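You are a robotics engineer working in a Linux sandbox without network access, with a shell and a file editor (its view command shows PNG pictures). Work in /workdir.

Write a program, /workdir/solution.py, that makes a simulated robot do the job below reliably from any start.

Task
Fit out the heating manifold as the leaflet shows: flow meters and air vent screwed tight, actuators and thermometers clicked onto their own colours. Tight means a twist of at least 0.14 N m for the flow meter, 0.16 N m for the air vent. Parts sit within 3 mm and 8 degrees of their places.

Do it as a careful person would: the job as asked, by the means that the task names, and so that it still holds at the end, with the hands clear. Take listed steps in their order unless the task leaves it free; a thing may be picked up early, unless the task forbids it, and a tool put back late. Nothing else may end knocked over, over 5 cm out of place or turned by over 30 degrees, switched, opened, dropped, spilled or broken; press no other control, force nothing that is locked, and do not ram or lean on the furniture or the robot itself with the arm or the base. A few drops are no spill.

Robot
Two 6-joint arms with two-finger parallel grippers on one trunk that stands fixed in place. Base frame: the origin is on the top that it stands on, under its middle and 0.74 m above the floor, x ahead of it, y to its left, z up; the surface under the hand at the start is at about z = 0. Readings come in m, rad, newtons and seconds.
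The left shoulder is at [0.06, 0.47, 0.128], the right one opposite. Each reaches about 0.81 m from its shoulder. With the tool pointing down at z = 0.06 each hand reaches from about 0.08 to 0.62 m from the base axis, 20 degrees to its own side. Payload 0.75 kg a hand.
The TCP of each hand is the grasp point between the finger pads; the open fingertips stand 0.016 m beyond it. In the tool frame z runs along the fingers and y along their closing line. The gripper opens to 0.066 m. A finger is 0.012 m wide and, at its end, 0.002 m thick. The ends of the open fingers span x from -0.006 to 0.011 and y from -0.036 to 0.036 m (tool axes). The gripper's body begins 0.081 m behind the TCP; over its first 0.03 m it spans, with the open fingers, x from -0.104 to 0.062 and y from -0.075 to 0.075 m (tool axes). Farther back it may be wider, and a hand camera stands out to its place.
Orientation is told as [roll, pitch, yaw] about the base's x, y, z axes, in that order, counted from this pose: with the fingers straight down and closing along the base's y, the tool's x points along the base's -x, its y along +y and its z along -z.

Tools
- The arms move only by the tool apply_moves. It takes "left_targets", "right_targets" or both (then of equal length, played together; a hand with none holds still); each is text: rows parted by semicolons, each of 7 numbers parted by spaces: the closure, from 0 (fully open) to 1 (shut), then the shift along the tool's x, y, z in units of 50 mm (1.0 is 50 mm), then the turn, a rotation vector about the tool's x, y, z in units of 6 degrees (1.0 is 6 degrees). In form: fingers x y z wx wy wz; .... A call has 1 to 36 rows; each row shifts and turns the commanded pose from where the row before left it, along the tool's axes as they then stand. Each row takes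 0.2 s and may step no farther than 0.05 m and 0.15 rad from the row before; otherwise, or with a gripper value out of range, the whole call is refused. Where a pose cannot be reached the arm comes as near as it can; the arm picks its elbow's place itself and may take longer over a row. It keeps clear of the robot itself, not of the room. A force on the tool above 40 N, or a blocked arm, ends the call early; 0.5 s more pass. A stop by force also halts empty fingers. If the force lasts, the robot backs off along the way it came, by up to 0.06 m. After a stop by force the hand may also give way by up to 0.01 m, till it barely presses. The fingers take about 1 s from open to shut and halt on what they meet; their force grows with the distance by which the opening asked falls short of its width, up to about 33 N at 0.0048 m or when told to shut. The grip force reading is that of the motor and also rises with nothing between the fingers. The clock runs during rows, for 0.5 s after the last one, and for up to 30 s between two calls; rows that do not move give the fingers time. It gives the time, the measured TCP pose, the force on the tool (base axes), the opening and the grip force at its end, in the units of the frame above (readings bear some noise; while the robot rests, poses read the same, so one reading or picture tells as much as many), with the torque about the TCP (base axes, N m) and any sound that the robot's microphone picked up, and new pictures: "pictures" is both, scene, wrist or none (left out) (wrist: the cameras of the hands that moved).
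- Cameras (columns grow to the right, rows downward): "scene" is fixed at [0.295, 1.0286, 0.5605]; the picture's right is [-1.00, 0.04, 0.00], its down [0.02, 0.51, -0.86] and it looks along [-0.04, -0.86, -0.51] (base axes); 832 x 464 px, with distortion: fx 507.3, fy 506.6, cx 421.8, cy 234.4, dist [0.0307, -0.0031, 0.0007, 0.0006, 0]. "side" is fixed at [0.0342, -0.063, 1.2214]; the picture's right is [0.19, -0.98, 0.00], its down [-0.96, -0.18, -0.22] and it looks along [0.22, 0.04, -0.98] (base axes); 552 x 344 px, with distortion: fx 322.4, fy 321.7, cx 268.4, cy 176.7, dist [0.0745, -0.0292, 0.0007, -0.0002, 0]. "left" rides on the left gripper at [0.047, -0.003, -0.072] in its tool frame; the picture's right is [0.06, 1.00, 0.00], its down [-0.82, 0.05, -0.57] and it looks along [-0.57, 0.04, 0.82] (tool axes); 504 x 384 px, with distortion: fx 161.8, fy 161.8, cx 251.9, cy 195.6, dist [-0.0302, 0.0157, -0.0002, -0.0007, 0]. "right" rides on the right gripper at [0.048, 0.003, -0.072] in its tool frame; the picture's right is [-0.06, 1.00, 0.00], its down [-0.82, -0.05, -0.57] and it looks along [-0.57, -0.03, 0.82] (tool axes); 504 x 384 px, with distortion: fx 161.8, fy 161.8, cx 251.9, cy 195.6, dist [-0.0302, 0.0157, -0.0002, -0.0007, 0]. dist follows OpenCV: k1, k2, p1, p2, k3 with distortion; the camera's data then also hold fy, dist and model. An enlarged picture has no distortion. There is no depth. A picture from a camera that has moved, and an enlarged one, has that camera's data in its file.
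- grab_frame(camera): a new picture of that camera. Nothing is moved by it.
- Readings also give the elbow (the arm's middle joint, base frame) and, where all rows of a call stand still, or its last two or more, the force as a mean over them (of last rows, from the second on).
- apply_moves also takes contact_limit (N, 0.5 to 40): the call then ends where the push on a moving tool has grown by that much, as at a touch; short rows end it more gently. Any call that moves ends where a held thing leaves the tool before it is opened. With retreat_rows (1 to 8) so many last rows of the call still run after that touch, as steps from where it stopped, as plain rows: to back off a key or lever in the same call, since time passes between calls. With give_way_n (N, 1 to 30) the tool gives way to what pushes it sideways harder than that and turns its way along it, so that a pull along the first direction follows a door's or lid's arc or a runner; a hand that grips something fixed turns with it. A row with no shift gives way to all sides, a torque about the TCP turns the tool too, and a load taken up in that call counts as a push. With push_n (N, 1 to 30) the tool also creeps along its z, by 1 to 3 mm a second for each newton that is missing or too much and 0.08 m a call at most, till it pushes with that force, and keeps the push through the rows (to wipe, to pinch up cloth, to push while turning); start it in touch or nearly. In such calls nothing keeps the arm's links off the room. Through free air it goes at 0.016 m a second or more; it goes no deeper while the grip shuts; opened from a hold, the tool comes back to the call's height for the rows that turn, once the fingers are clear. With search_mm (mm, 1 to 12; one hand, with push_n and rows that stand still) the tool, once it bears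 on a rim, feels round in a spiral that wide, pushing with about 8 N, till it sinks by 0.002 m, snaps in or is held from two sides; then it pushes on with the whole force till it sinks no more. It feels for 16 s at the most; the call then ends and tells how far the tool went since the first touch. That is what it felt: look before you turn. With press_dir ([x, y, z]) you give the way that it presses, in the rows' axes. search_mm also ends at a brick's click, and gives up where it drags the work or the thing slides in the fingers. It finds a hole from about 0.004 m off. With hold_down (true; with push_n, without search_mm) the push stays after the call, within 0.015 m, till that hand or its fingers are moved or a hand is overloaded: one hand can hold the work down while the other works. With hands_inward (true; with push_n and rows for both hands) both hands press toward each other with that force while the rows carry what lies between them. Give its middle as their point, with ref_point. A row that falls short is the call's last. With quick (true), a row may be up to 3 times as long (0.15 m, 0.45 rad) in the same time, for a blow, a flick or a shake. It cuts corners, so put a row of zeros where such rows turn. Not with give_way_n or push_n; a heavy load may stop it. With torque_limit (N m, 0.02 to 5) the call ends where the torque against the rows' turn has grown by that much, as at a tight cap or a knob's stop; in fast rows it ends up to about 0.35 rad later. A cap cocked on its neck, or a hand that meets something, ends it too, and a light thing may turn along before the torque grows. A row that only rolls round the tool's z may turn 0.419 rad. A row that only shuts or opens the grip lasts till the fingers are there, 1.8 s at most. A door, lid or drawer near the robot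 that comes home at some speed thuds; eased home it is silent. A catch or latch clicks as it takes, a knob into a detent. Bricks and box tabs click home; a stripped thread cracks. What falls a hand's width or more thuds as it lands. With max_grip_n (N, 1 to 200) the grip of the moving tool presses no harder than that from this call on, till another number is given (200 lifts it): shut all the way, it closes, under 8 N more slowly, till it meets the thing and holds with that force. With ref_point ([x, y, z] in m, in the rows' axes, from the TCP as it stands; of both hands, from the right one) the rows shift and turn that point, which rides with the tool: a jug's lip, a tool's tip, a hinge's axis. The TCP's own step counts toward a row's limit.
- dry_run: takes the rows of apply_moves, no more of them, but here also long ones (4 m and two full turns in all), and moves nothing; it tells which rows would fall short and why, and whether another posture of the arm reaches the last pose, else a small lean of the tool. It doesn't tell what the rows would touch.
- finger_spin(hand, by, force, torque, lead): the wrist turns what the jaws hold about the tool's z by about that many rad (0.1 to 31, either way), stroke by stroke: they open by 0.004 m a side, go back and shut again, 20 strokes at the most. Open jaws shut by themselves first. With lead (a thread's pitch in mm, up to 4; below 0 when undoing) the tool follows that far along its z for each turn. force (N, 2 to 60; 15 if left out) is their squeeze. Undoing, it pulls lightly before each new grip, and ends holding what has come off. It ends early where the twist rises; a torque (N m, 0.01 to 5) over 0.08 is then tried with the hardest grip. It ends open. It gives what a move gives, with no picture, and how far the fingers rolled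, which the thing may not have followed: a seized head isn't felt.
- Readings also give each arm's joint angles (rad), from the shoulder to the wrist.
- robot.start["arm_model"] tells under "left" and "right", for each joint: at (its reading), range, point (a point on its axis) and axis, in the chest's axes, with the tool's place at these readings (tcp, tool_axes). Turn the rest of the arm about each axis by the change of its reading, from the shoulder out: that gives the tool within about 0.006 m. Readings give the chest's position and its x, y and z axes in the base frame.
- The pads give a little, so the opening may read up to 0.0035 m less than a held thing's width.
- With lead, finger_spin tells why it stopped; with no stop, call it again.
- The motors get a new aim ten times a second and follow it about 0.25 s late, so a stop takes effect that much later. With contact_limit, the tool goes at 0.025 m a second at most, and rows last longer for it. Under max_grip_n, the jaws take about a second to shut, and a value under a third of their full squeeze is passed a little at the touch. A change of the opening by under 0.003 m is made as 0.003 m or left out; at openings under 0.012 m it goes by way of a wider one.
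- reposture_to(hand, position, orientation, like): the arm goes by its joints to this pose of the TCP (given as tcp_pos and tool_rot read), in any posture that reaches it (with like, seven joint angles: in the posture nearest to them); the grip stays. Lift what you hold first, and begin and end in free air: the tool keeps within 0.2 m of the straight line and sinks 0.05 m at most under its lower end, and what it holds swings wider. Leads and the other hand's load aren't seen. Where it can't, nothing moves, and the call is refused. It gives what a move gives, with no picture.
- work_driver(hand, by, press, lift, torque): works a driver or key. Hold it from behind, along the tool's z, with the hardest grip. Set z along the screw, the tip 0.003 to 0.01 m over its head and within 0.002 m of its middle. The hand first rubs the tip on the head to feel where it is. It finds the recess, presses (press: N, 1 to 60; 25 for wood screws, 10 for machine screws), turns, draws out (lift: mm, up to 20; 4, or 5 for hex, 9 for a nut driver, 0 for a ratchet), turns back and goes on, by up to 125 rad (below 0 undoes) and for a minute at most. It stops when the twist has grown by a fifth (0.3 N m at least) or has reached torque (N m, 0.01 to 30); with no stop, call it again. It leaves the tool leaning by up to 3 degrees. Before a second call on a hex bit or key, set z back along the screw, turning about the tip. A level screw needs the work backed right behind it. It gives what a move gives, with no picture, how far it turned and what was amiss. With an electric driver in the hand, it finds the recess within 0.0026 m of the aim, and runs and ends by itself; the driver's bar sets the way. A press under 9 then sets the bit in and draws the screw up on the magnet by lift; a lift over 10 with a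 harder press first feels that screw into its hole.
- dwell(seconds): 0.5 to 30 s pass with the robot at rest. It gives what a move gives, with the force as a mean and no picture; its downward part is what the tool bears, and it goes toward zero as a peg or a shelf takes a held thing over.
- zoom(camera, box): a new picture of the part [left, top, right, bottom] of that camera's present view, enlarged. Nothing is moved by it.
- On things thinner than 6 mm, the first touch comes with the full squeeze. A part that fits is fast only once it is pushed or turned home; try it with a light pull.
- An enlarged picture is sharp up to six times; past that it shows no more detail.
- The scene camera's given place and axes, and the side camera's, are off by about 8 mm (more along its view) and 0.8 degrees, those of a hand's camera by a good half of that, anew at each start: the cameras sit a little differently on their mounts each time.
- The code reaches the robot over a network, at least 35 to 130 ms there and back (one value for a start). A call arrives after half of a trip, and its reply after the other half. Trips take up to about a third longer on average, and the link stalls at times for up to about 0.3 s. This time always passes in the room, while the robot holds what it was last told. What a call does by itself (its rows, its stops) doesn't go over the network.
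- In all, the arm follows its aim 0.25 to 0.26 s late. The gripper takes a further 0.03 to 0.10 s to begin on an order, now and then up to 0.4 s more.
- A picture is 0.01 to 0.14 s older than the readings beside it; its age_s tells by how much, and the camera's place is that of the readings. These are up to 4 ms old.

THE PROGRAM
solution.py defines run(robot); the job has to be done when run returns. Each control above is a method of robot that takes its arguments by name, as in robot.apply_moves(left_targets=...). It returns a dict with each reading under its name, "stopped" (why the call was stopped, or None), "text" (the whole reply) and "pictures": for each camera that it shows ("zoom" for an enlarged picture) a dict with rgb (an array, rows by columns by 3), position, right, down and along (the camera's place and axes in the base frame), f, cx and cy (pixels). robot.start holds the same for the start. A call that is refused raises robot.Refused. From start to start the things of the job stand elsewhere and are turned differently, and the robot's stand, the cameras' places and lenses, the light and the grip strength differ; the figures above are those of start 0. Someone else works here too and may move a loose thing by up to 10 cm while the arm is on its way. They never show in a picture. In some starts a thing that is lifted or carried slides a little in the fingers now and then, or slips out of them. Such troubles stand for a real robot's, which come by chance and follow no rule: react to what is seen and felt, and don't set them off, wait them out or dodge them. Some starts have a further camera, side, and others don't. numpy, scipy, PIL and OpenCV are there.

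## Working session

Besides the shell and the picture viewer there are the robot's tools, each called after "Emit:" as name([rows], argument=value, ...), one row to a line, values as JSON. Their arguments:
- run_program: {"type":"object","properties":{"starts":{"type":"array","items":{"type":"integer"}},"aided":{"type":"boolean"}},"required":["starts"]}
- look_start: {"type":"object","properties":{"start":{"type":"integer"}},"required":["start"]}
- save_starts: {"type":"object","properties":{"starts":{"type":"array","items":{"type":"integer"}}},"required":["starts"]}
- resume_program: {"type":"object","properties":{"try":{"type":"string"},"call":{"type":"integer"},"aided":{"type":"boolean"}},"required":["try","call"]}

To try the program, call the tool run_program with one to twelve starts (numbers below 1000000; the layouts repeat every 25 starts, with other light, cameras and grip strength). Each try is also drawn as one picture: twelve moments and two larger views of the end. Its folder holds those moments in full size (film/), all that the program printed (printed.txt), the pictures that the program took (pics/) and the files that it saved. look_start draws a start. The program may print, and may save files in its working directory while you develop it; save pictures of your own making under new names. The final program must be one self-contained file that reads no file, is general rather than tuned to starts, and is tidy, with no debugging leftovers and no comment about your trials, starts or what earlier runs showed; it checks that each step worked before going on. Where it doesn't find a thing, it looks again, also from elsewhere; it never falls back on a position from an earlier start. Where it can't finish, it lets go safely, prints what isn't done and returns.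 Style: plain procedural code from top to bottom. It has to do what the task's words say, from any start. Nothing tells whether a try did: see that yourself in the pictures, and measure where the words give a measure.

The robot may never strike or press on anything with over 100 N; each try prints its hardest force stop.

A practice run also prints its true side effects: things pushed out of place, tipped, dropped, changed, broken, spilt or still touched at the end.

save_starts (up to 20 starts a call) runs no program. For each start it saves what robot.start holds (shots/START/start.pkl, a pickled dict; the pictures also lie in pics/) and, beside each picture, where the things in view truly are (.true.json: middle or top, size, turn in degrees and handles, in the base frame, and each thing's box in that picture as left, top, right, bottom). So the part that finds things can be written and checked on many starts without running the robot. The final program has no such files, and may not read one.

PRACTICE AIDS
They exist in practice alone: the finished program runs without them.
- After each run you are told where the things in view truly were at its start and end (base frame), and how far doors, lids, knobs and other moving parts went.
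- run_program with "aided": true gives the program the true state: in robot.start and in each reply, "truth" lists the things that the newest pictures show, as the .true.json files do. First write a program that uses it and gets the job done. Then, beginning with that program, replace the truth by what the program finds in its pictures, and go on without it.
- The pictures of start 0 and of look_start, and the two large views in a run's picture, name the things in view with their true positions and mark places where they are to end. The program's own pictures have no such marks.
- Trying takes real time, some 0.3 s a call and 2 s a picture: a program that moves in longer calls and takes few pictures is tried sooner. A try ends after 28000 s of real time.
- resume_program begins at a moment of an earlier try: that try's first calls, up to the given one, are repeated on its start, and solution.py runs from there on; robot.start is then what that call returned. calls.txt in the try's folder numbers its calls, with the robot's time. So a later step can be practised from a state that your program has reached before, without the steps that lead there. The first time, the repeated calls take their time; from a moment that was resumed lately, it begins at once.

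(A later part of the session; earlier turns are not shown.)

Emit:
run_program(starts=[13,14,15,16,17,18,19,20,21,22,23,24])

```text
start 13: the program ran to its end; ended at 1544 s after 833 calls; force stops 0; side effects: none; picture: runs/038_start13/film.png
truly, at the start (base frame, m): locking collar middle [0.603, 0.256, 0.007], turned -60.0 degrees; locking collar middle [0.469, 0.33, 0.007], turned 34.0 degrees; locking collar middle [0.126, 0.116, 0.007], turned 166.0 degrees; locking collar middle [0.281, 0.429, 0.007], turned -44.0 degrees; valve insert middle [0.463, -0.589, 0.016], turned -101.0 degrees; valve insert middle [0.207, -0.282, 0.016], turned -92.0 degrees; valve insert middle [0.393, -0.476, 0.016], turned -144.0 degrees; valve insert middle [0.445, -0.321, 0.016], turned 83.0 degrees; yellow actuator middle [0.203, -0.462, 0.02], turned -161.0 degrees; blue actuator middle [0.49, -0.512, 0.02], turned -89.0 degrees; green actuator middle [0.475, -0.212, 0.02], turned -43.0 degrees; orange actuator middle [0.51, -0.435, 0.02], turned -139.0 degrees; flow meter middle [0.404, 0.408, 0.011], turned -142.0 degrees; flow meter middle [0.136, 0.051, 0.011], turned 156.0 degrees; flow meter middle [0.553, 0.23, 0.011], turned -90.0 degrees; flow meter middle [0.168, 0.333, 0.011], turned 149.0 degrees
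truly, at the end (base frame, m): locking collar middle [0.381, -0.017, 0.113], turned -105.0 degrees; locking collar middle [0.379, -0.127, 0.113], turned 68.0 degrees; locking collar middle [0.38, -0.072, 0.113], turned 147.0 degrees; locking collar middle [0.378, -0.182, 0.113], turned 160.0 degrees; valve insert middle [0.268, -0.181, 0.096], turned -30.0 degrees; valve insert middle [0.269, -0.125, 0.095], turned -59.0 degrees; valve insert middle [0.271, -0.016, 0.095], turned -86.0 degrees; valve insert middle [0.27, -0.07, 0.096], turned 156.0 degrees; yellow actuator middle [0.269, -0.125, 0.108], turned 129.0 degrees; blue actuator middle [0.27, -0.015, 0.108], turned -89.0 degrees; green actuator middle [0.27, -0.07, 0.108], turned -74.0 degrees; orange actuator middle [0.268, -0.18, 0.108], turned -87.0 degrees; flow meter middle [0.38, -0.017, 0.114], turned 104.0 degrees; flow meter middle [0.38, -0.072, 0.114], turned -176.0 degrees; flow meter middle [0.379, -0.127, 0.114], turned -54.0 degrees; flow meter middle [0.378, -0.182, 0.114], turned -36.0 degrees
The manifold is fitted out.

start 14: the program ran to its end; ended at 1373 s after 720 calls; force stops 0; side effects: none; picture: runs/038_start14/film.png
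truly, at the start (base frame, m): locking collar middle [0.184, 0.296, 0.007], turned 86.0 degrees; locking collar middle [0.434, 0.122, 0.007], turned -153.0 degrees; locking collar middle [0.055, 0.172, 0.007], turned 104.0 degrees; locking collar middle [0.431, 0.218, 0.007], turned 160.0 degrees; valve insert middle [0.297, -0.358, 0.016], turned -61.0 degrees; valve insert middle [0.438, -0.392, 0.016], turned 83.0 degrees; valve insert middle [0.404, -0.324, 0.016], turned 179.0 degrees; valve insert middle [0.114, -0.249, 0.016], turned -6.0 degrees; yellow actuator middle [0.481, -0.316, 0.02], turned -23.0 degrees; blue actuator middle [0.511, -0.418, 0.02], turned 95.0 degrees; green actuator middle [0.418, -0.212, 0.02], turned 41.0 degrees; orange actuator middle [0.326, -0.288, 0.02], turned -90.0 degrees; flow meter middle [0.335, 0.156, 0.011], turned 50.0 degrees; flow meter middle [0.095, -0.016, 0.011], turned 115.0 degrees; flow meter middle [0.508, 0.343, 0.011], turned 155.0 degrees; flow meter middle [0.433, -0.021, 0.011], turned 101.0 degrees
truly, at the end (base frame, m): locking collar middle [0.33, -0.131, 0.113], turned -40.0 degrees; locking collar middle [0.33, 0.035, 0.113], turned -164.0 degrees; locking collar middle [0.329, -0.075, 0.113], turned -144.0 degrees; locking collar middle [0.33, -0.02, 0.113], turned 132.0 degrees; valve insert middle [0.219, -0.075, 0.096], turned 140.0 degrees; valve insert middle [0.219, -0.131, 0.097], turned -149.0 degrees; valve insert middle [0.22, -0.02, 0.097], turned -14.0 degrees; yellow actuator middle [0.22, -0.075, 0.108], turned -91.0 degrees; blue actuator middle [0.22, 0.035, 0.108], turned -135.0 degrees; green actuator middle [0.22, -0.02, 0.108], turned -150.0 degrees; orange actuator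 middle [0.219, -0.13, 0.108], turned -90.0 degrees; flow meter middle [0.329, -0.131, 0.114], turned 156.0 degrees; flow meter middle [0.33, -0.076, 0.114], turned 174.0 degrees; flow meter middle [0.33, 0.034, 0.114], turned 20.0 degrees; flow meter middle [0.33, -0.021, 0.114], turned -169.0 degrees; air vent middle [0.329, -0.189, 0.113], turned 110.0 degrees
The manifold is fitted out.

start 15: the program ran to its end; ended at 1469 s after 749 calls; force stops 0; side effects: none; picture: runs/038_start15/film.png
truly, at the start (base frame, m): locking collar middle [0.436, 0.402, 0.007], turned -174.0 degrees; locking collar middle [0.495, 0.422, 0.007], turned -137.0 degrees; locking collar middle [0.437, 0.323, 0.007], turned -71.0 degrees; locking collar middle [0.221, 0.221, 0.007], turned 130.0 degrees; valve insert middle [0.469, -0.115, 0.016], turned 173.0 degrees; valve insert middle [0.448, -0.167, 0.016], turned 88.0 degrees; valve insert middle [0.338, -0.467, 0.016], turned -91.0 degrees; valve insert middle [0.323, -0.532, 0.016], turned 102.0 degrees; yellow actuator middle [0.462, -0.039, 0.02], turned 124.0 degrees; blue actuator middle [0.118, -0.33, 0.02], turned -1.0 degrees; green actuator middle [0.186, -0.157, 0.02], turned -1.0 degrees; orange actuator middle [0.415, -0.347, 0.02], turned 78.0 degrees; flow meter middle [0.139, 0.333, 0.011], turned 121.0 degrees; flow meter middle [0.47, 0.16, 0.011], turned -9.0 degrees; flow meter middle [0.464, 0.255, 0.011], turned 68.0 degrees; flow meter middle [0.154, 0.051, 0.011], turned 148.0 degrees
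truly, at the end (base frame, m): locking collar middle [0.378, 0.086, 0.113], turned 143.0 degrees; locking collar middle [0.379, 0.03, 0.113], turned 171.0 degrees; locking collar middle [0.378, -0.025, 0.113], turned -112.0 degrees; locking collar middle [0.378, -0.079, 0.113], turned 11.0 degrees; valve insert middle [0.268, -0.025, 0.096], turned -111.0 degrees; valve insert middle [0.269, -0.079, 0.095], turned -7.0 degrees; valve insert middle [0.269, 0.03, 0.095], turned -23.0 degrees; valve insert middle [0.269, 0.086, 0.095], turned -172.0 degrees; yellow actuator middle [0.268, -0.025, 0.108], turned 165.0 degrees; blue actuator middle [0.268, 0.085, 0.108], turned -60.0 degrees; green actuator middle [0.268, 0.03, 0.108], turned -158.0 degrees; orange actuator middle [0.268, -0.08, 0.108], turned -90.0 degrees; flow meter middle [0.378, -0.08, 0.114], turned 154.0 degrees; flow meter middle [0.378, 0.03, 0.114], turned 179.0 degrees; flow meter middle [0.378, 0.085, 0.114], turned -142.0 degrees; flow meter middle [0.378, -0.025, 0.114], turned -172.0 degrees
The manifold is fitted out.

start 16: the program ran to its end; ended at 1612 s after 846 calls; force stops 0; side effects: none; picture: runs/038_start16/film.png
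truly, at the start (base frame, m): locking collar middle [0.522, 0.296, 0.007], turned -106.0 degrees; locking collar middle [0.555, 0.229, 0.007], turned 30.0 degrees; locking collar middle [0.439, 0.155, 0.007], turned 146.0 degrees; locking collar middle [0.552, 0.169, 0.007], turned 158.0 degrees; valve insert middle [0.375, -0.31, 0.016], turned 35.0 degrees; valve insert middle [0.121, -0.315, 0.016], turned 69.0 degrees; valve insert middle [0.177, -0.06, 0.016], turned -23.0 degrees; valve insert middle [0.374, -0.481, 0.016], turned -128.0 degrees; yellow actuator middle [0.49, -0.271, 0.02], turned -65.0 degrees; blue actuator middle [0.47, -0.517, 0.02], turned 42.0 degrees; green actuator middle [0.191, -0.172, 0.02], turned -163.0 degrees; orange actuator middle [0.473, -0.176, 0.02], turned -113.0 degrees; flow meter middle [0.17, 0.228, 0.011], turned 161.0 degrees; flow meter middle [0.283, 0.114, 0.011], turned 163.0 degrees; flow meter middle [0.513, 0.01, 0.011], turned -3.0 degrees; flow meter middle [0.17, 0.374, 0.011], turned -65.0 degrees
truly, at the end (base frame, m): locking collar middle [0.379, -0.016, 0.113], turned -144.0 degrees; locking collar middle [0.379, -0.071, 0.113], turned 1.0 degrees; locking collar middle [0.379, -0.181, 0.113], turned 165.0 degrees; locking collar middle [0.379, -0.127, 0.113], turned 143.0 degrees; valve insert middle [0.269, -0.126, 0.095], turned 10.0 degrees; valve insert middle [0.268, -0.181, 0.096], turned 167.0 degrees; valve insert middle [0.27, -0.015, 0.095], turned -39.0 degrees; valve insert middle [0.269, -0.07, 0.095], turned -70.0 degrees; yellow actuator middle [0.269, -0.126, 0.108], turned -89.0 degrees; blue actuator middle [0.269, -0.016, 0.108], turned -79.0 degrees; green actuator middle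 [0.269, -0.071, 0.108], turned -72.0 degrees; orange actuator middle [0.268, -0.181, 0.108], turned -74.0 degrees; flow meter middle [0.379, -0.017, 0.114], turned 71.0 degrees; flow meter middle [0.378, -0.182, 0.114], turned -117.0 degrees; flow meter middle [0.379, -0.127, 0.114], turned -48.0 degrees; flow meter middle [0.379, -0.072, 0.114], turned 177.0 degrees
The manifold is fitted out.

start 17: the program ran to its end; ended at 1599 s after 783 calls; force stops 0; side effects: none; picture: runs/038_start17/film.png
truly, at the start (base frame, m): locking collar middle [0.538, 0.329, 0.007], turned 171.0 degrees; locking collar middle [0.448, 0.091, 0.007], turned 87.0 degrees; locking collar middle [0.45, 0.281, 0.007], turned 126.0 degrees; locking collar middle [0.464, 0.041, 0.007], turned 44.0 degrees; valve insert middle [0.427, -0.5, 0.016], turned -67.0 degrees; valve insert middle [0.435, -0.314, 0.016], turned 17.0 degrees; valve insert middle [0.442, -0.272, 0.016], turned -60.0 degrees; valve insert middle [0.414, -0.457, 0.016], turned 109.0 degrees; yellow actuator middle [0.146, -0.321, 0.02], turned 10.0 degrees; blue actuator middle [0.353, -0.319, 0.02], turned 10.0 degrees; green actuator middle [0.512, -0.482, 0.02], turned -89.0 degrees; orange actuator middle [0.408, -0.219, 0.02], turned -175.0 degrees; flow meter middle [0.456, 0.379, 0.011], turned 166.0 degrees; flow meter middle [0.336, 0.21, 0.011], turned 129.0 degrees; flow meter middle [0.389, 0.484, 0.011], turned -38.0 degrees; flow meter middle [0.156, 0.222, 0.011], turned 118.0 degrees
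truly, at the end (base frame, m): locking collar middle [0.379, 0.086, 0.113], turned 130.0 degrees; locking collar middle [0.379, -0.023, 0.113], turned 136.0 degrees; locking collar middle [0.38, -0.079, 0.113], turned -172.0 degrees; locking collar middle [0.379, 0.03, 0.113], turned 16.0 degrees; valve insert middle [0.27, -0.079, 0.095], turned -11.0 degrees; valve insert middle [0.27, -0.024, 0.095], turned 61.0 degrees; yellow actuator middle [0.269, -0.024, 0.108], turned -92.0 degrees; blue actuator middle [0.269, 0.086, 0.108], turned -80.0 degrees; green actuator middle [0.269, 0.031, 0.108], turned -91.0 degrees; orange actuator middle [0.269, -0.079, 0.108], turned -83.0 degrees; flow meter middle [0.379, -0.024, 0.114], turned 149.0 degrees; flow meter middle [0.379, -0.079, 0.114], turned -166.0 degrees; flow meter middle [0.379, 0.031, 0.114], turned -149.0 degrees; flow meter middle [0.379, 0.086, 0.114], turned 71.0 degrees; air vent middle [0.38, -0.137, 0.113], turned 119.0 degrees; red thermometer middle [0.379, 0.141, 0.092], turned 147.0 degrees
The manifold is fitted out.

start 18: the program ran to its end; ended at 747 s after 377 calls; force stops 0; side effects: none; picture: runs/038_start18/film.png
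truly, at the start (base frame, m): locking collar middle [0.216, 0.539, 0.007], turned 131.0 degrees; locking collar middle [0.208, 0.222, 0.007], turned -85.0 degrees; locking collar middle [0.109, 0.298, 0.007], turned -139.0 degrees; locking collar middle [0.506, 0.126, 0.007], turned -21.0 degrees; valve insert middle [0.313, -0.539, 0.016], turned 147.0 degrees; valve insert middle [0.494, -0.172, 0.016], turned -5.0 degrees; valve insert middle [0.442, -0.063, 0.016], turned 23.0 degrees; valve insert middle [0.183, -0.111, 0.016], turned 118.0 degrees; yellow actuator middle [0.54, -0.312, 0.02], turned -147.0 degrees; blue actuator middle [0.076, -0.175, 0.02], turned -57.0 degrees; green actuator middle [0.452, -0.442, 0.02], turned 160.0 degrees; orange actuator middle [0.421, -0.358, 0.02], turned 141.0 degrees; flow meter middle [0.126, 0.156, 0.011], turned 56.0 degrees; flow meter middle [0.201, 0.344, 0.011], turned 93.0 degrees; flow meter middle [0.196, 0.085, 0.011], turned -145.0 degrees; flow meter middle [0.366, 0.209, 0.011], turned 168.0 degrees
truly, at the end (base frame, m): locking collar middle [0.216, 0.539, 0.007], turned 131.0 degrees; locking collar middle [0.208, 0.222, 0.007], turned -85.0 degrees; locking collar middle [0.109, 0.298, 0.007], turned -139.0 degrees; locking collar middle [0.506, 0.126, 0.007], turned -21.0 degrees; valve insert middle [0.313, -0.539, 0.016], turned 147.0 degrees; valve insert middle [0.494, -0.172, 0.016], turned -5.0 degrees; valve insert middle [0.442, -0.063, 0.016], turned 23.0 degrees; valve insert middle [0.183, -0.111, 0.016], turned 118.0 degrees; yellow actuator middle [0.54, -0.312, 0.02], turned -147.0 degrees; blue actuator middle [0.076, -0.175, 0.02], turned -57.0 degrees; green actuator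 middle [0.452, -0.442, 0.02], turned 160.0 degrees; orange actuator middle [0.421, -0.358, 0.02], turned 141.0 degrees; flow meter middle [0.377, 0.087, 0.114], turned 88.0 degrees; flow meter middle [0.378, 0.032, 0.114], turned -69.0 degrees; flow meter middle [0.379, -0.023, 0.114], turned -156.0 degrees; flow meter middle [0.367, 0.223, 0.011], turned 90.0 degrees
Stopped: the flow meter could not be fitted: the hand has met something.
Not done: flow meter, collar, collar, collar, collar, air vent, valve insert, valve insert, valve insert, valve insert, blue actuator, green actuator, yellow actuator, orange actuator, red thermometer, blue thermometer.

start 19: the program ran to its end; ended at 1880 s after 957 calls; force stops 2, the hardest at 43 N; side effects: none; picture: runs/038_start19/film.png
truly, at the start (base frame, m): locking collar middle [0.406, 0.225, 0.007], turned 160.0 degrees; locking collar middle [0.417, 0.126, 0.007], turned -23.0 degrees; locking collar middle [0.084, 0.313, 0.007], turned 79.0 degrees; locking collar middle [0.48, 0.53, 0.007], turned -95.0 degrees; valve insert middle [0.326, -0.434, 0.016], turned -174.0 degrees; valve insert middle [0.306, -0.197, 0.016], turned 165.0 degrees; valve insert middle [0.277, -0.345, 0.016], turned 65.0 degrees; valve insert middle [0.175, -0.277, 0.016], turned -105.0 degrees; yellow actuator middle [0.399, -0.178, 0.02], turned -4.0 degrees; blue actuator middle [0.439, -0.116, 0.02], turned -175.0 degrees; green actuator middle [0.451, -0.295, 0.02], turned 136.0 degrees; orange actuator middle [0.087, 0.051, 0.02], turned -102.0 degrees; flow meter middle [0.541, 0.418, 0.011], turned 109.0 degrees; flow meter middle [0.066, 0.193, 0.011], turned -171.0 degrees; flow meter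 middle [0.318, 0.575, 0.011], turned 127.0 degrees; flow meter middle [0.383, 0.355, 0.011], turned -109.0 degrees
truly, at the end (base frame, m): locking collar middle [0.329, 0.143, 0.113], turned 136.0 degrees; locking collar middle [0.331, 0.088, 0.113], turned -41.0 degrees; locking collar middle [0.336, -0.021, 0.113], turned -161.0 degrees; locking collar middle [0.334, 0.033, 0.113], turned -163.0 degrees; valve insert middle [0.222, 0.083, 0.095], turned -105.0 degrees; valve insert middle [0.225, 0.029, 0.097], turned -165.0 degrees; valve insert middle [0.227, -0.027, 0.095], turned 133.0 degrees; valve insert middle [0.219, 0.137, 0.095], turned -54.0 degrees; yellow actuator middle [0.224, 0.028, 0.108], turned -72.0 degrees; blue actuator middle [0.219, 0.138, 0.108], turned 59.0 degrees; green actuator middle [0.222, 0.083, 0.108], turned -77.0 degrees; orange actuator middle [0.227, -0.027, 0.108], turned -52.0 degrees; flow meter middle [0.334, 0.033, 0.114], turned -150.0 degrees; flow meter middle [0.332, 0.088, 0.114], turned -149.0 degrees; flow meter middle [0.337, -0.022, 0.114], turned -168.0 degrees; flow meter middle [0.329, 0.143, 0.114], turned 61.0 degrees
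The manifold is fitted out.

start 20: the program ran to its end; ended at 1838 s after 937 calls; force stops 0; side effects: none; picture: runs/038_start20/film.png
truly, at the start (base frame, m): locking collar middle [0.467, 0.061, 0.007], turned 62.0 degrees; locking collar middle [0.282, 0.49, 0.007], turned -67.0 degrees; locking collar middle [0.472, 0.181, 0.007], turned 131.0 degrees; locking collar middle [0.508, 0.392, 0.007], turned -146.0 degrees; valve insert middle [0.163, -0.041, 0.016], turned -126.0 degrees; valve insert middle [0.468, -0.005, 0.016], turned 124.0 degrees; valve insert middle [0.223, -0.204, 0.016], turned -176.0 degrees; valve insert middle [0.346, -0.55, 0.016], turned -64.0 degrees; yellow actuator middle [0.407, -0.461, 0.02], turned 17.0 degrees; blue actuator middle [0.091, -0.248, 0.02], turned -153.0 degrees; green actuator middle [0.391, -0.283, 0.02], turned -87.0 degrees; orange actuator middle [0.499, -0.307, 0.02], turned 136.0 degrees; flow meter middle [0.529, 0.19, 0.011], turned 153.0 degrees; flow meter middle [0.126, 0.199, 0.011], turned 157.0 degrees; flow meter middle [0.175, 0.388, 0.011], turned 13.0 degrees; flow meter middle [0.14, 0.093, 0.011], turned 88.0 degrees
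truly, at the end (base frame, m): locking collar middle [0.38, -0.079, 0.113], turned 84.0 degrees; locking collar middle [0.379, 0.03, 0.113], turned -138.0 degrees; locking collar middle [0.379, 0.085, 0.113], turned 107.0 degrees; locking collar middle [0.379, -0.025, 0.113], turned 162.0 degrees; valve insert middle [0.27, -0.026, 0.096], turned -109.0 degrees; valve insert middle [0.27, -0.081, 0.095], turned -13.0 degrees; valve insert middle [0.27, 0.085, 0.095], turned -158.0 degrees; valve insert middle [0.27, 0.029, 0.095], turned 28.0 degrees; yellow actuator middle [0.27, -0.025, 0.108], turned -98.0 degrees; blue actuator middle [0.269, 0.085, 0.108], turned 175.0 degrees; green actuator middle [0.269, 0.03, 0.108], turned -70.0 degrees; orange actuator middle [0.27, -0.08, 0.108], turned -87.0 degrees; flow meter middle [0.379, 0.085, 0.114], turned 158.0 degrees; flow meter middle [0.379, 0.03, 0.114], turned -135.0 degrees; flow meter middle [0.38, -0.08, 0.114], turned 178.0 degrees; flow meter middle [0.38, -0.025, 0.114], turned -174.0 degrees
The manifold is fitted out.

start 21: the program ran to its end; ended at 789 s after 359 calls; force stops 6, the hardest at 47 N; side effects: none; picture: runs/038_start21/film.png
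truly, at the start (base frame, m): locking collar middle [0.311, 0.629, 0.007], turned 65.0 degrees; locking collar middle [0.45, 0.377, 0.007], turned 137.0 degrees; locking collar middle [0.212, 0.459, 0.007], turned -74.0 degrees; locking collar middle [0.437, 0.58, 0.007], turned -16.0 degrees; valve insert middle [0.359, -0.114, 0.016], turned 143.0 degrees; valve insert middle [0.194, 0.015, 0.016], turned 87.0 degrees; valve insert middle [0.446, 0.03, 0.016], turned -172.0 degrees; valve insert middle [0.36, -0.173, 0.016], turned 123.0 degrees; yellow actuator middle [0.326, -0.457, 0.02], turned -158.0 degrees; blue actuator middle [0.498, -0.051, 0.02], turned -111.0 degrees; green actuator middle [0.43, -0.122, 0.02], turned 4.0 degrees; orange actuator middle [0.134, -0.121, 0.02], turned -72.0 degrees; flow meter middle [0.563, 0.365, 0.011], turned -92.0 degrees; flow meter middle [0.475, 0.258, 0.011], turned 79.0 degrees; flow meter middle [0.369, 0.303, 0.011], turned 17.0 degrees; flow meter middle [0.448, 0.472, 0.011], turned 30.0 degrees
truly, at the end (base frame, m): locking collar middle [0.311, 0.629, 0.007], turned 65.0 degrees; locking collar middle [0.45, 0.377, 0.007], turned 137.0 degrees; locking collar middle [0.212, 0.459, 0.007], turned -74.0 degrees; locking collar middle [0.437, 0.58, 0.007], turned -16.0 degrees; valve insert middle [0.359, -0.114, 0.016], turned 143.0 degrees; valve insert middle [0.194, 0.015, 0.016], turned 87.0 degrees; valve insert middle [0.446, 0.03, 0.016], turned -172.0 degrees; valve insert middle [0.36, -0.173, 0.016], turned 123.0 degrees; yellow actuator middle [0.326, -0.457, 0.02], turned -158.0 degrees; blue actuator middle [0.498, -0.051, 0.02], turned -111.0 degrees; green actuator middle [0.43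, -0.122, 0.02], turned 4.0 degrees; orange actuator middle [0.134, -0.121, 0.02], turned -72.0 degrees; flow meter middle [0.38, 0.185, 0.114], turned 18.0 degrees; flow meter middle [0.38, 0.075, 0.114], turned -142.0 degrees; flow meter middle [0.363, 0.289, 0.011], turned -104.0 degrees; flow meter middle [0.38, 0.13, 0.114], turned -139.0 degrees
Stopped: the flow meter could not be fitted: the hand has met something.
Not done: flow meter, collar, collar, collar, collar, air vent, valve insert, valve insert, valve insert, valve insert, blue actuator, green actuator, yellow actuator, orange actuator, red thermometer, blue thermometer.

start 22: the program ran to its end; ended at 1490 s after 792 calls; force stops 0; side effects: none; picture: runs/038_start22/film.png
truly, at the start (base frame, m): locking collar middle [0.447, 0.282, 0.007], turned -136.0 degrees; locking collar middle [0.577, 0.386, 0.007], turned -153.0 degrees; locking collar middle [0.505, -0.04, 0.007], turned 162.0 degrees; locking collar middle [0.452, -0.049, 0.007], turned 145.0 degrees; valve insert middle [0.463, -0.473, 0.016], turned 151.0 degrees; valve insert middle [0.152, -0.34, 0.016], turned 60.0 degrees; valve insert middle [0.457, -0.263, 0.016], turned 1.0 degrees; valve insert middle [0.362, -0.509, 0.016], turned -46.0 degrees; yellow actuator middle [0.145, -0.203, 0.02], turned 86.0 degrees; blue actuator middle [0.395, -0.407, 0.02], turned 99.0 degrees; green actuator middle [0.302, -0.549, 0.02], turned -3.0 degrees; orange actuator middle [0.551, -0.211, 0.02], turned -12.0 degrees; flow meter middle [0.424, 0.437, 0.011], turned 109.0 degrees; flow meter middle [0.465, 0.203, 0.011], turned 153.0 degrees; flow meter middle [0.182, 0.166, 0.011], turned 117.0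 degrees; flow meter middle [0.548, 0.501, 0.011], turned 60.0 degrees
truly, at the end (base frame, m): locking collar middle [0.378, 0.086, 0.113], turned -141.0 degrees; locking collar middle [0.379, 0.031, 0.113], turned 158.0 degrees; locking collar middle [0.378, -0.025, 0.113], turned -178.0 degrees; locking collar middle [0.378, -0.08, 0.113], turned 60.0 degrees; valve insert middle [0.269, 0.031, 0.095], turned -153.0 degrees; valve insert middle [0.269, -0.023, 0.095], turned 171.0 degrees; valve insert middle [0.268, -0.079, 0.096], turned 41.0 degrees; valve insert middle [0.269, 0.087, 0.095], turned 10.0 degrees; yellow actuator middle [0.268, -0.024, 0.108], turned -91.0 degrees; blue actuator middle [0.269, 0.086, 0.108], turned -137.0 degrees; green actuator middle [0.269, 0.031, 0.108], turned -92.0 degrees; orange actuator middle [0.268, -0.079, 0.108], turned -84.0 degrees; flow meter middle [0.378, -0.024, 0.114], turned -169.0 degrees; flow meter middle [0.379, 0.086, 0.114], turned 22.0 degrees; flow meter middle [0.379, 0.031, 0.114], turned -144.0 degrees; flow meter middle [0.378, -0.079, 0.114], turned 172.0 degrees
The manifold is fitted out.

start 23: the program ran to its end; ended at 1439 s after 719 calls; force stops 0; side effects: none; picture: runs/038_start23/film.png
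truly, at the start (base frame, m): locking collar middle [0.287, 0.437, 0.007], turned 3.0 degrees; locking collar middle [0.442, -0.061, 0.007], turned -22.0 degrees; locking collar middle [0.402, 0.291, 0.007], turned 33.0 degrees; locking collar middle [0.383, 0.21, 0.007], turned 13.0 degrees; valve insert middle [0.356, -0.257, 0.016], turned -29.0 degrees; valve insert middle [0.324, -0.411, 0.016], turned 159.0 degrees; valve insert middle [0.379, -0.41, 0.016], turned 81.0 degrees; valve insert middle [0.45, -0.422, 0.016], turned -47.0 degrees; yellow actuator middle [0.47, -0.482, 0.02], turned 29.0 degrees; blue actuator middle [0.304, -0.489, 0.02], turned -92.0 degrees; green actuator middle [0.332, -0.333, 0.02], turned -154.0 degrees; orange actuator middle [0.413, -0.146, 0.02], turned 60.0 degrees; flow meter middle [0.418, 0.461, 0.011], turned -157.0 degrees; flow meter middle [0.376, 0.368, 0.011], turned -127.0 degrees; flow meter middle [0.413, 0.044, 0.011], turned -127.0 degrees; flow meter middle [0.132, 0.169, 0.011], turned 176.0 degrees
truly, at the end (base frame, m): locking collar middle [0.328, -0.131, 0.113], turned 178.0 degrees; locking collar middle [0.33, -0.022, 0.113], turned -140.0 degrees; locking collar middle [0.33, 0.033, 0.113], turned 74.0 degrees; locking collar middle [0.329, -0.077, 0.113], turned -44.0 degrees; valve insert middle [0.219, -0.131, 0.095], turned -41.0 degrees; valve insert middle [0.219, -0.076, 0.095], turned -150.0 degrees; valve insert middle [0.22, -0.021, 0.095], turned 145.0 degrees; valve insert middle [0.22, 0.034, 0.097], turned 45.0 degrees; yellow actuator middle [0.219, -0.076, 0.108], turned -90.0 degrees; blue actuator middle [0.22, 0.034, 0.108], turned -87.0 degrees; green actuator middle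 [0.219, -0.021, 0.108], turned -61.0 degrees; orange actuator middle [0.218, -0.131, 0.108], turned -91.0 degrees; flow meter middle [0.33, 0.033, 0.114], turned -171.0 degrees; flow meter middle [0.329, -0.077, 0.114], turned 158.0 degrees; flow meter middle [0.328, -0.132, 0.114], turned -43.0 degrees; flow meter middle [0.329, -0.022, 0.114], turned -169.0 degrees
The manifold is fitted out.

start 24: the program ran to its end; ended at 1559 s after 760 calls; force stops 0; side effects: none; picture: runs/038_start24/film.png
truly, at the start (base frame, m): locking collar middle [0.164, 0.342, 0.007], turned 147.0 degrees; locking collar middle [0.363, 0.568, 0.007], turned 95.0 degrees; locking collar middle [0.489, 0.105, 0.007], turned 48.0 degrees; locking collar middle [0.488, 0.539, 0.007], turned -57.0 degrees; valve insert middle [0.211, -0.267, 0.016], turned 9.0 degrees; valve insert middle [0.534, -0.023, 0.016], turned 178.0 degrees; valve insert middle [0.202, -0.112, 0.016], turned -126.0 degrees; valve insert middle [0.424, -0.373, 0.016], turned -126.0 degrees; yellow actuator middle [0.292, -0.502, 0.02], turned 164.0 degrees; blue actuator middle [0.399, -0.287, 0.02], turned 79.0 degrees; green actuator middle [0.361, -0.17, 0.02], turned -59.0 degrees; orange actuator middle [0.474, -0.219, 0.02], turned -172.0 degrees; flow meter middle [0.493, 0.38, 0.011], turned 146.0 degrees; flow meter middle [0.499, 0.219, 0.011], turned -89.0 degrees; flow meter middle [0.571, 0.311, 0.011], turned -64.0 degrees; flow meter middle [0.164, 0.242, 0.011], turned 169.0 degrees
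truly, at the end (base frame, m): locking collar middle [0.379, -0.029, 0.113], turned 2.0 degrees; locking collar middle [0.379, 0.08, 0.113], turned 19.0 degrees; locking collar middle [0.379, 0.026, 0.113], turned 38.0 degrees; locking collar middle [0.379, 0.135, 0.113], turned -138.0 degrees; valve insert middle [0.269, -0.03, 0.096], turned 126.0 degrees; valve insert middle [0.269, 0.025, 0.096], turned -154.0 degrees; valve insert middle [0.269, 0.135, 0.095], turned -148.0 degrees; valve insert middle [0.269, 0.08, 0.095], turned -72.0 degrees; yellow actuator middle [0.269, 0.025, 0.108], turned -179.0 degrees; blue actuator middle [0.269, 0.135, 0.108], turned -165.0 degrees; green actuator middle [0.269, 0.08, 0.108], turned -69.0 degrees; orange actuator middle [0.269, -0.03, 0.108], turned -89.0 degrees; flow meter middle [0.379, 0.08, 0.114], turned 133.0 degrees; flow meter middle [0.379, 0.135, 0.114], turned 50.0 degrees; flow meter middle [0.379, 0.025, 0.114], turned -145.0 degrees; flow meter middle [0.379, -0.03, 0.114], turned -165.0 degrees
The manifold is fitted out.
```

```bash
cd /workdir && ./sm 038 2>&1 | cut -c1-170 | head -120
```

```text
038_start13 prep 209.000 acts 38 taps 22 staging 7 twists 0.3 0.32 0.39 0.35 0.37 | [833] real s 1946.003 cpu 112.642
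     [416] collar 3 : the fingers do not find the part
     [459] air vent 8 : the part does not lie as it was thought to
     [710] yellow actuator 6 : the part is not in the fingers as it should be
     [777] red thermometer 9 : no grasp brings the red thermometer to its place
     [710]  stopped in row 6 (right hand): the held thing left the tool
038_start14 prep 205.000 acts 30 taps 21 staging 1 twists 0.3 0.3 0.27 0.27 0.37 | [720] real s 1750.507 cpu 103.144
     [137] flow meter 1 : the hand does not get to its place
     [265] flow meter 3 : no grasp brings the flow meter to its place
     [135]  left hand out of reach, approached as far as the arm can: row 2 (row 2: the arm would meet the robot's body; short by 0.011
     [136]  left hand out of reach, approached as far as the arm can: row 1 (row 1: the arm would meet the robot's body; short by 0.005
     [137]  left hand out of reach, approached as far as the arm can: row 1 (row 1: the arm would meet the robot's body; short by 0.006
     [214]  left hand out of reach, approached as far as the arm can: row 2 (row 2: the arm would meet the robot's body; short by 0.009
     [215]  left hand out of reach, approached as far as the arm can: row 1 (row 1: the arm would meet the robot's body; short by 0.008
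     [216]  left hand out of reach, approached as far as the arm can: row 1 (row 1: the arm would meet the robot's body; short by 0.008
038_start15 prep 207.000 acts 29 taps 20 staging 4 twists 0.27 0.25 0.33 0.36 0.37 | [749] real s 1900.284 cpu 103.710
     [71]  right hand out of reach, approached as far as the arm can: row 23 (row 23: the arm would meet the robot's body; short by 0.0
     [72]  right hand out of reach, approached as far as the arm can: row 1 (row 1: the arm would meet the robot's body; short by 0.037
038_start16 prep 200.200 acts 50 taps 20 staging 9 twists 0.38 0.31 0.31 0.36 0.35 | [846] real s 1973.372 cpu 140.043
     [284] flow meter 3 : no grasp brings the flow meter to its place
     [287] flow meter 3 : no grasp brings the flow meter to its place
     [290] flow meter 3 : no grasp brings the flow meter to its place
     [293] flow meter 3 : no grasp brings the flow meter to its place
     [299] flow meter 3 : the hand has met something
     [304] flow meter 3 : the hand has met something
     [309] flow meter 3 : the hand has met something
     [786] blue thermometer 10 : the part is not seen where it was
     [791] blue thermometer 10 : no grasp brings the blue thermometer to its place
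     [813] blue thermometer 10 : the part does not lie as it was thought to
038_start17 prep 310.300 acts 32 taps 22 staging 2 twists 0.33 0.39 0.25 0.25 0.33 | [783] real s 1970.622 cpu 146.126
     [280] flow meter 3 : no grasp brings the flow meter to its place
     [283] flow meter 3 : no grasp brings the flow meter to its place
     [286] flow meter 3 : no grasp brings the flow meter to its place
     [68]  right hand out of reach, approached as far as the arm can: row 16 (row 16: the arm would meet the robot's body; short by 0.0
038_start18 prep 210.700 acts 38 taps 4 staging 14 twists 0.26 0.29 0.35 | [377] real s 794.920 cpu 98.513
     [296] flow meter 3 : no grasp brings the flow meter to its place
     [299] flow meter 3 : no grasp brings the flow meter to its place
     [302] flow meter 3 : no grasp brings the flow meter to its place
     [309] flow meter 3 : the hand does not get to its place
     [312] flow meter 3 : the part does not lie as it was thought to
     [318] flow meter 3 : the hand has met something
     [324] flow meter 3 : the hand has met something
     [330] flow meter 3 : the hand has met something
     [336] flow meter 3 : the hand has met something
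     [342] flow meter 3 : the hand has met something
     [348] flow meter 3 : the hand has met something
     [354] flow meter 3 : the hand has met something
     [360] flow meter 3 : the hand has met something
     [367] flow meter 3 : the hand has met something
     [373] flow meter 3 : the hand has met something
038_start19 prep 200.100 acts 35 taps 23 staging 2 twists 0.32 0.33 0.32 0.28 0.32 | [957] real s 2319.375 cpu 189.833
     [398] air vent 8 : the arm was stopped on its way: stopped in row 3 (left hand): the force on the tool passed its limit at 40 N (
     [400] air vent 8 : the arm was stopped on its way: stopped in row 3 (left hand): the force on the tool passed its limit at 43 N (
     [510] air vent 8 : no grasp brings the air vent to its place
     [398]  stopped in row 3 (left hand): the force on the tool passed its limit at 40 N (the readings are from after the stop)
     [400]  stopped in row 3 (left hand): the force on the tool passed its limit at 43 N (the readings are from after the stop)
038_start20 prep 224.100 acts 49 taps 25 staging 11 twists 0.22 0.32 0.21 0.36 0.34 | [937] real s 2247.412 cpu 145.781
     [596] valve insert 7 : the part is not seen where it was
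     [622] valve insert 7 : the part is not seen where it was
     [627] valve insert 7 : the part is not seen where it was
     [633] valve insert 7 : the part is not seen where it was
     [638] valve insert 7 : the part is not seen where it was
     [643] valve insert 7 : the part is not seen where it was
     [648] valve insert 7 : the part is not seen where it was
     [653] valve insert 7 : the part is not seen where it was
     [658] valve insert 7 : the part is not seen where it was
     [885] red thermometer 9 : no grasp brings the red thermometer to its place
038_start21 prep 214.000 acts 36 taps 8 staging 12 twists 0.36 0.32 0.31 | [359] real s 892.090 cpu 129.259
     [289] flow meter 3 : no grasp brings the flow meter to its place
     [292] flow meter 3 : no grasp brings the flow meter to its place
     [295] flow meter 3 : no grasp brings the flow meter to its place
     [301] flow meter 3 : the hand has met something
     [306] flow meter 3 : the hand has met something
     [312] flow meter 3 : the hand has met something
     [317] flow meter 3 : the hand has met something
     [322] flow meter 3 : the hand has met something
     [328] flow meter 3 : the hand has met something
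     [333] flow meter 3 : the hand has met something
     [336] flow meter 3 : the part does not lie as it was thought to
     [341] flow meter 3 : the hand has met something
     [346] flow meter 3 : the hand has met something
     [351] flow meter 3 : the hand has met something
     [356] flow meter 3 : the hand has met something
     [301]  stopped in row 2 (left hand): the force on the tool passed its limit at 46 N (the readings are from after the stop)
     [306]  stopped in row 3 (left hand): the force on the tool passed its limit at 47 N (the readings are from after the stop)
     [312]  stopped in row 2 (left hand): the force on the tool passed its limit at 47 N (the readings are from after the stop)
     [317]  stopped in row 3 (left hand): the force on the tool passed its limit at 42 N (the readings are from after the stop)
     [346]  stopped in row 3 (left hand): the force on the tool passed its limit at 45 N (the readings are from after the stop)
     [356]  stopped in row 3 (left hand): the force on the tool passed its limit at 40 N (the readings are from after the stop)
038_start22 prep 218.000 acts 30 taps 22 staging 2 twists 0.31 0.4 0.31 0.28 0.36 | [792] real s 1959.478 cpu 138.023
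     [734] red thermometer 9 : no grasp brings the red thermometer to its place
     [80]  right hand out of reach, approached as far as the arm can: row 17 (row 17: the arm would meet the robot's body; short by 0.0
038_start23 prep 223.900 acts 27 taps 19 staging 2 twists 0.28 0.25 0.27 0.37 0.31 | [719] real s 1816.506 cpu 100.850
038_start24 prep 236.400 acts 33 taps 20 staging 2 twists 0.32 0.29 0.3 0.28 0.29 | [760] real s 1949.724 cpu 122.682
     [527] valve insert 5 : the part is not seen where it was
     [578] valve insert 7 : the part is not seen where it was
     [606] valve insert 7 : the part does not lie as it was thought to
```

```bash
cd /workdir && X="saved|push|again (collar|valve|.* actuator|.*thermometer|air)" ./lg 038_start18 290 326 160; ls runs/038_start18/dbg | awk -F_ '$1>=292 && $1<=326' | tr '\n' ' '; cat src/g_plan.py
```

```text
[290] home 0.738 287 0.742 [-0.02 0.96 0.02 -2.37 -1.04 9.5 ]
[290] inspect flow meter 0.725 258 [0.18 0.06 0.36] [-0.39 0.17] 0.728
[292] ===== flow meter 3 t 574.300 
[292] plan flow meter [-9.07 -9.07] mount [2. 2.] pick [-1. -1.]
[296] again flow meter 1.003 [0.61 176. 0.74 0. 0.27] [-0.75 0.97 0.1 ]
[296] found flow meter 0.635 [0.36 176. 0.53 0. 0.41] [369.29 214.7 10.71] [-0.95 0.29 -0.13]
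[296] ===== flow meter 3 t 582.900 no grasp brings the flow meter to its place
[297] ===== flow meter 3 t 586.900 
[297] plan flow meter [-9. -9.] mount [2. 2.] pick [-1. -1.]
[299] again flow meter 1.009 [0.62 186. 0.71 0. 0.54] [0.16 0.1 -0.26]
[299] ===== flow meter 3 t 590.200 no grasp brings the flow meter to its place
[300] ===== flow meter 3 t 592.300 
[300] plan flow meter [-9. -9.] mount [2. 2.] pick [-1. -1.]
[302] again flow meter 1.124 [0.72 170. 0.75 0. 0.04] [-0.86 0.08 -0. ]
[302] found flow meter 0.615 [0.35 186. 0.51 0. 0.45] [375.8 212.28 32.3 ] [-0.93 0.32 -0.2 ]
[302] found flow meter 0.607 [0.35 188. 0.5 0. 0.1 ] [365.76 215.01 19.14] [-0.91 0.27 0.31]
[302] ===== flow meter 3 t 597.100 no grasp brings the flow meter to its place
[303] ===== flow meter 3 t 602.400 
[303] plan flow meter [-9. -9.] mount [2. 2.] pick [1.32 -1. ]
[303] -> 0.987 left [366.76 208.37 11.06] staging 0.014 [-36.64 0. 21.35] 75.000 [-0.72 -0.68 -0.14] [184.81 23.63 16.18]
[305] again flow meter 0.917 [0.68 258. 0.45 0. 0.51] [0.94 0.08 1.31]
[306] settle [0.1 -0.28 0.07]
[307] settle [-0.22 -7.25 7.18]
[308] settle [-0.04 -8.62 5.48]
[309] settle [0.47 -7.68 5.56]
[309] ===== flow meter 3 t 617.100 the hand does not get to its place
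[310] ===== flow meter 3 t 619.500 
[310] plan flow meter [-9.4 -9.4] mount [2. 2.] pick [1.36 -1. ]
[310] -> 0.998 left [367.7 208.45 12.37] staging 0.014 [41.66 0. 16.22] -82.500 [-0.73 0.67 -0.14] [165.16 96.74 16.18]
[312] again flow meter 0.995 [0.66 287. 0.6 0. 0.24] [1.17 13.87 -0.48]
[312] ===== flow meter 3 t 630.500 the part does not lie as it was thought to
[313] ===== flow meter 3 t 633.400 
[313] plan flow meter [-9.52 -9.52] mount [2. 2.] pick [0.63 -1. ]
[313] -> 0.566 left [368.87 222.33 11.89] staging 0.025 [-10.54 0. -5.34] 142.500 [0.9 -0.41 -0.14] [68.89 194.35 16.18]
[315] again flow meter 1.131 [0.71 298. 0.74 0. 0.3 ] [0.28 -0.36 -0.13]
[316] settle [-0.8 -0.49 0.97]
[317] settle [-0.34 -1.18 9.2 ]
[318] settle [-0.31 -1.32 9.11]
[318] ===== flow meter 3 t 646.400 the hand has met something
[319] ===== flow meter 3 t 648.800 
[319] plan flow meter [-9.92 -9.92] mount [2. 2.] pick [0.13 -1. ]
[319] -> -0.087 left [369.15 221.96 11.77] staging 0.025 [-10.54 0. -5.34] 142.500 [0.9 -0.41 -0.14] [68.89 194.35 16.18]
[321] again flow meter 1.117 [0.7 286. 0.74 0. 0.18] [-0.03 0.21 -0.03]
[322] settle [-0.35 0.08 1.1 ]
[323] settle [0. -0.11 9.03]
[324] settle [0.6 -1.12 8.94]
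[324] ===== flow meter 3 t 656.300 the hand has met something
[325] ===== flow meter 3 t 658.700 
[325] plan flow meter [-10.32 -10.32] mount [2. 2.] pick [0.03 -1. ]
[325] -> -0.219 left [369.12 222.18 11.74] staging 0.025 [-10.54 0. -5.34] 142.500 [0.9 -0.41 -0.14] [68.89 194.35 16.18]
0296_62parts.jpg 0299_63parts.jpg 0302_64parts.jpg 0305_65parts.jpg 0312_66parts.jpg 0315_67parts.jpg 0321_68parts.jpg # ---------------------------------------------------------------- choosing grasps

PICK_RISE = .055
SPARE_GAP = .014


def as_grasp(held):
    """The held part with its own axes, given in the tool's."""
    axis = unit(held["axis"] * [1, 0, 1])
    return dict(held, R=np.column_stack([np.cross([0, 1, 0], axis), [0, 1, 0], axis]))


def make_grasps(name):
    """The ways in which the part can lie between the fingers, each as the part in tool axes.

    It is a drawback if the hand camera sees the part end on: its lean is then hard to measure, and it hides its place.
    """
    grasps = []
    for width, height, merit in HOLDS[name.split()[-1]]:
        width, height = width / 1000, height / 1000
        fingers = finger_points(width, np.linspace(.0155, -.05, 14)).reshape(-1, 3)
        for depth, angle in zip(*grid([.011, .005, -.001], np.radians(np.arange(-142.5, 143, 7.5)))):
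            axis = np.array([np.sin(angle), 0, -np.cos(angle)])
            grasp = solid(name, [.002, 0, depth] - axis * height, axis)
            wider = [body for body in drums_of([grasp]) if body["half"][0] > width / 2 + .002]
            if name == "valve insert":
                wider.append(drum(grasp["foot"], axis, .014, -.003, .01))
            if all(distance_to(body, fingers).min() > .002 for body in wider):
                end_on = np.exp(-(angle_between(axis, HAND_CAMERA - middle(grasp)) / .33) ** 2)
                grasps.append(dict(as_grasp(grasp), width=width,
                                   merit=merit - 30 * max(depth - .005, 0) - .25 * min(abs(angle), 1.6) - .8 * end_on))
    return grasps


GRASPS = {name: make_grasps(name) for name in KIT}


def pose_for(held, goal, R):
    """The tool's pose, with axes near R, that brings what it holds to the goal."""
    axis = R @ held["axis"]
    R = turn(unit(np.cross(axis, goal["axis"])) * angle_between(axis, goal["axis"])) @ R
    return goal["foot"] - R @ held["foot"], R


def ways_to_hold(arm, part, rise, bodies, grasps, wanted=None):
    """For each grasp the best joint readings to hold the part as it lies, with room above; scores from 0 to 2, or below 0."""
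    index, azimuth = grid(np.arange(len(grasps)) if wanted is None else np.flatnonzero(wanted), np.arange(24) * np.pi / 12)
    R = frame_of(part["axis"]) @ about(2, azimuth) @ back(np.array([grasp["R"] for grasp in grasps]))[index]
    index, R = index[R[:, 2, 2] < -.4], R[R[:, 2, 2] < -.4]
    p = part["foot"] - apply(R, np.array([grasp["foot"] for grasp in grasps])[index])
    q = np.array([joints_for(arm, p + UP * rise * share, R) for share in (0, .4, 1)])
    margin = joint_margin(q).min(0)
    room = np.where(margin > .02, .02, -1)
    widths = np.array([grasp["width"] for grasp in grasps])[index]
    for width in set(widths):
        for level in q:
            some = (widths == width) & (room > .004)
            if some.any():
                room[some] = np.minimum(room[some], clearance(arm, level[some], hand_balls(width + SPARE_GAP), bodies, .02))
    scores = np.where(room > .004, np.sqrt(np.clip((room - .004) / .012, 0, 1)) + np.sqrt(np.clip(margin / .25, 0, 1)), -1)
    for shunned in arm["shunned"]:
        scores = np.where(scores > 0, scores * (1 - .8 * np.exp(-(norm(q[0] - shunned) / .4) ** 2)), -1)
    best, joints = np.full(len(grasps), -1.), np.zeros((len(grasps), 6))
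    for k in np.argsort(scores - .04 * abs(np.nan_to_num(q[0][:, [3, 5]])).sum(1)):
        if scores[k] > 0:
            best[index[k]], joints[index[k]] = scores[k], q[0, k]
    return best, joints


def ways_to_pick(job, arm, part, wanted=None, but=None):
    """As ways_to_hold, for a pick. The more often a part was found hemmed in, the closer the fingers may come to other things."""
    slack = min(.003 * part.get("hemmed in", 0), .009)
    bodies = [dict(body, slack=body.get("slack", 0) + slack) for body in obstacles(job, [but or part])]
    return ways_to_hold(arm, part, PICK_RISE, bodies, GRASPS[part["name"]], wanted)


def bodies_round(job, goal):
    """The obstacles near a place on the manifold. The fingers may come close to what the part is set on."""
    return [dict(body, slack=.004 * (norm((body["centre"] - goal["foot"])[:2]) < .006)) for body in obstacles(job)]


def ways_to_mount(job, arm, goal, grasps, wanted=None):
    return ways_to_hold(arm, goal, MOUNTS[kind_of(goal)]["clear"] + .02, bodies_round(job, goal), grasps, wanted)


def best_pair(name, first, second):
    """The best grasp that suits two places: its score, the grasp, and the joint readings at both."""
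    worth = np.minimum(first[0], second[0]) + .3 * (first[0] + second[0]) + [grasp["merit"] for grasp in GRASPS[name]]
    k = np.where((first[0] > 0) & (second[0] > 0), worth, -9).argmax()
    return (worth[k] if min(first[0][k], second[0][k]) > 0 else -9), GRASPS[name][k], first[1][k], second[1][k]


def staging_places(job, part, giver, taker, lean):
    """Free places on the table where the part could be laid down between two grasps, the likeliest first."""
    spots = SEARCH_SPOTS[(SEARCH_SPOTS[:, 0] > .07) & (abs(SEARCH_SPOTS[:, 1]) < .5)]
    room = np.min([distance_to(body, spots) for body in obstacles(job, [part])], 0) - SHAPES[part["name"]]["high"] / 2
    reach = np.max([abs(norm(spots - SHOULDERS[arm["side"]]) - .38) for arm in (giver, taker)], 0)
    worth = np.where(room > .02, np.minimum(room, .06) - .5 * reach - .03 * norm(spots - middle(part)), -9)
    worth -= .3 * np.maximum(.2 - norm(spots), 0)
    for _ in range(5):
        spot = spots[worth.argmax()]
        if worth.max() < -8:
            return
        worth[norm(spots - spot) < .06] = -9
        homeward = SHOULDERS[taker["side"]] - spot
        for swing in (0, .6, -.6, 1.2, -1.2) if lean else (0,):
            yield resting(part["name"], lean, np.arctan2(homeward[1], homeward[0]) + swing, spot)


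def plan_staging(job, picks, mounts, lean, worth_now):
    """Plans to lay a part down at this lean for a better grasp, till one is good enough. A place that leads nowhere yet is a last resort."""
    plans = []
    for part, giver, pick in sorted(picks, key=lambda entry: -entry[2][0].max())[:3]:
        for taker in sorted(job["arms"], key=lambda arm: -mounts[arm["side"]][0].max()):
            mount = mounts[taker["side"]]
            for place in staging_places(job, part, giver, taker, lean) if min(pick[0].max(), mount[0].max()) > 0 else ():
                if max([worth_now] + [plan[0] for plan in plans]) > 1.3:
                    return plans
                worth, *way = best_pair(part["name"], pick, ways_to_pick(job, giver, place, pick[0] > 0, part))
                if worth > -9:
                    onward = best_pair(part["name"], ways_to_pick(job, taker, place, mount[0] > 0, part), mount)[0]
                    plans.append((min(worth + .5, max(onward, .1 * worth - 3)) - .7, giver, part, place, *way))
    return plans


def plan_carry(job, parts, goal):
    """Chooses one of the parts, an arm and a grasp to bring it to the goal, or else to a better place on the table."""
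    name, plans = goal["name"], []
    mounts = {arm["side"]: ways_to_mount(job, arm, goal, GRASPS[name]) for arm in job["arms"]}
    picks = [(part, arm, ways_to_pick(job, arm, part)) for part in parts for arm in job["arms"]]
    for part, arm, pick in picks:
        worth, *way = best_pair(name, pick, mounts[arm["side"]])
        plans.append((worth - .4 * part.get("failures", 0) - max(.9 - part.get("trust", 1), 0), arm, part, goal, *way))
    note("plan", name, np.array([plan[0] for plan in plans]), "mount", np.array([m[0].max() for m in mounts.values()]), "pick", np.array([p[2][0].max() for p in picks]))  #dbg
    for lean in np.radians(RESTS[kind_of(goal)]):
        plans += plan_staging(job, picks, mounts, lean, max(plan[0] for plan in plans))
        if max(plan[0] for plan in plans) > -2.5:
            break
    worth, *plan = max(plans, key=lambda plan: plan[0])
    if worth < -5:
        return None
    note("   ->", worth, plan[0]["side"], middle(plan[1]) * 1000, "staging" if plan[2] is not goal else "direct", plan[3]["width"], plan[3]["foot"] * 1000, np.degrees(np.arctan2(plan[3]["axis"][0], -plan[3]["axis"][2])), plan[2]["axis"], plan[2]["foot"] * 1000)  #dbg
    return plan
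```

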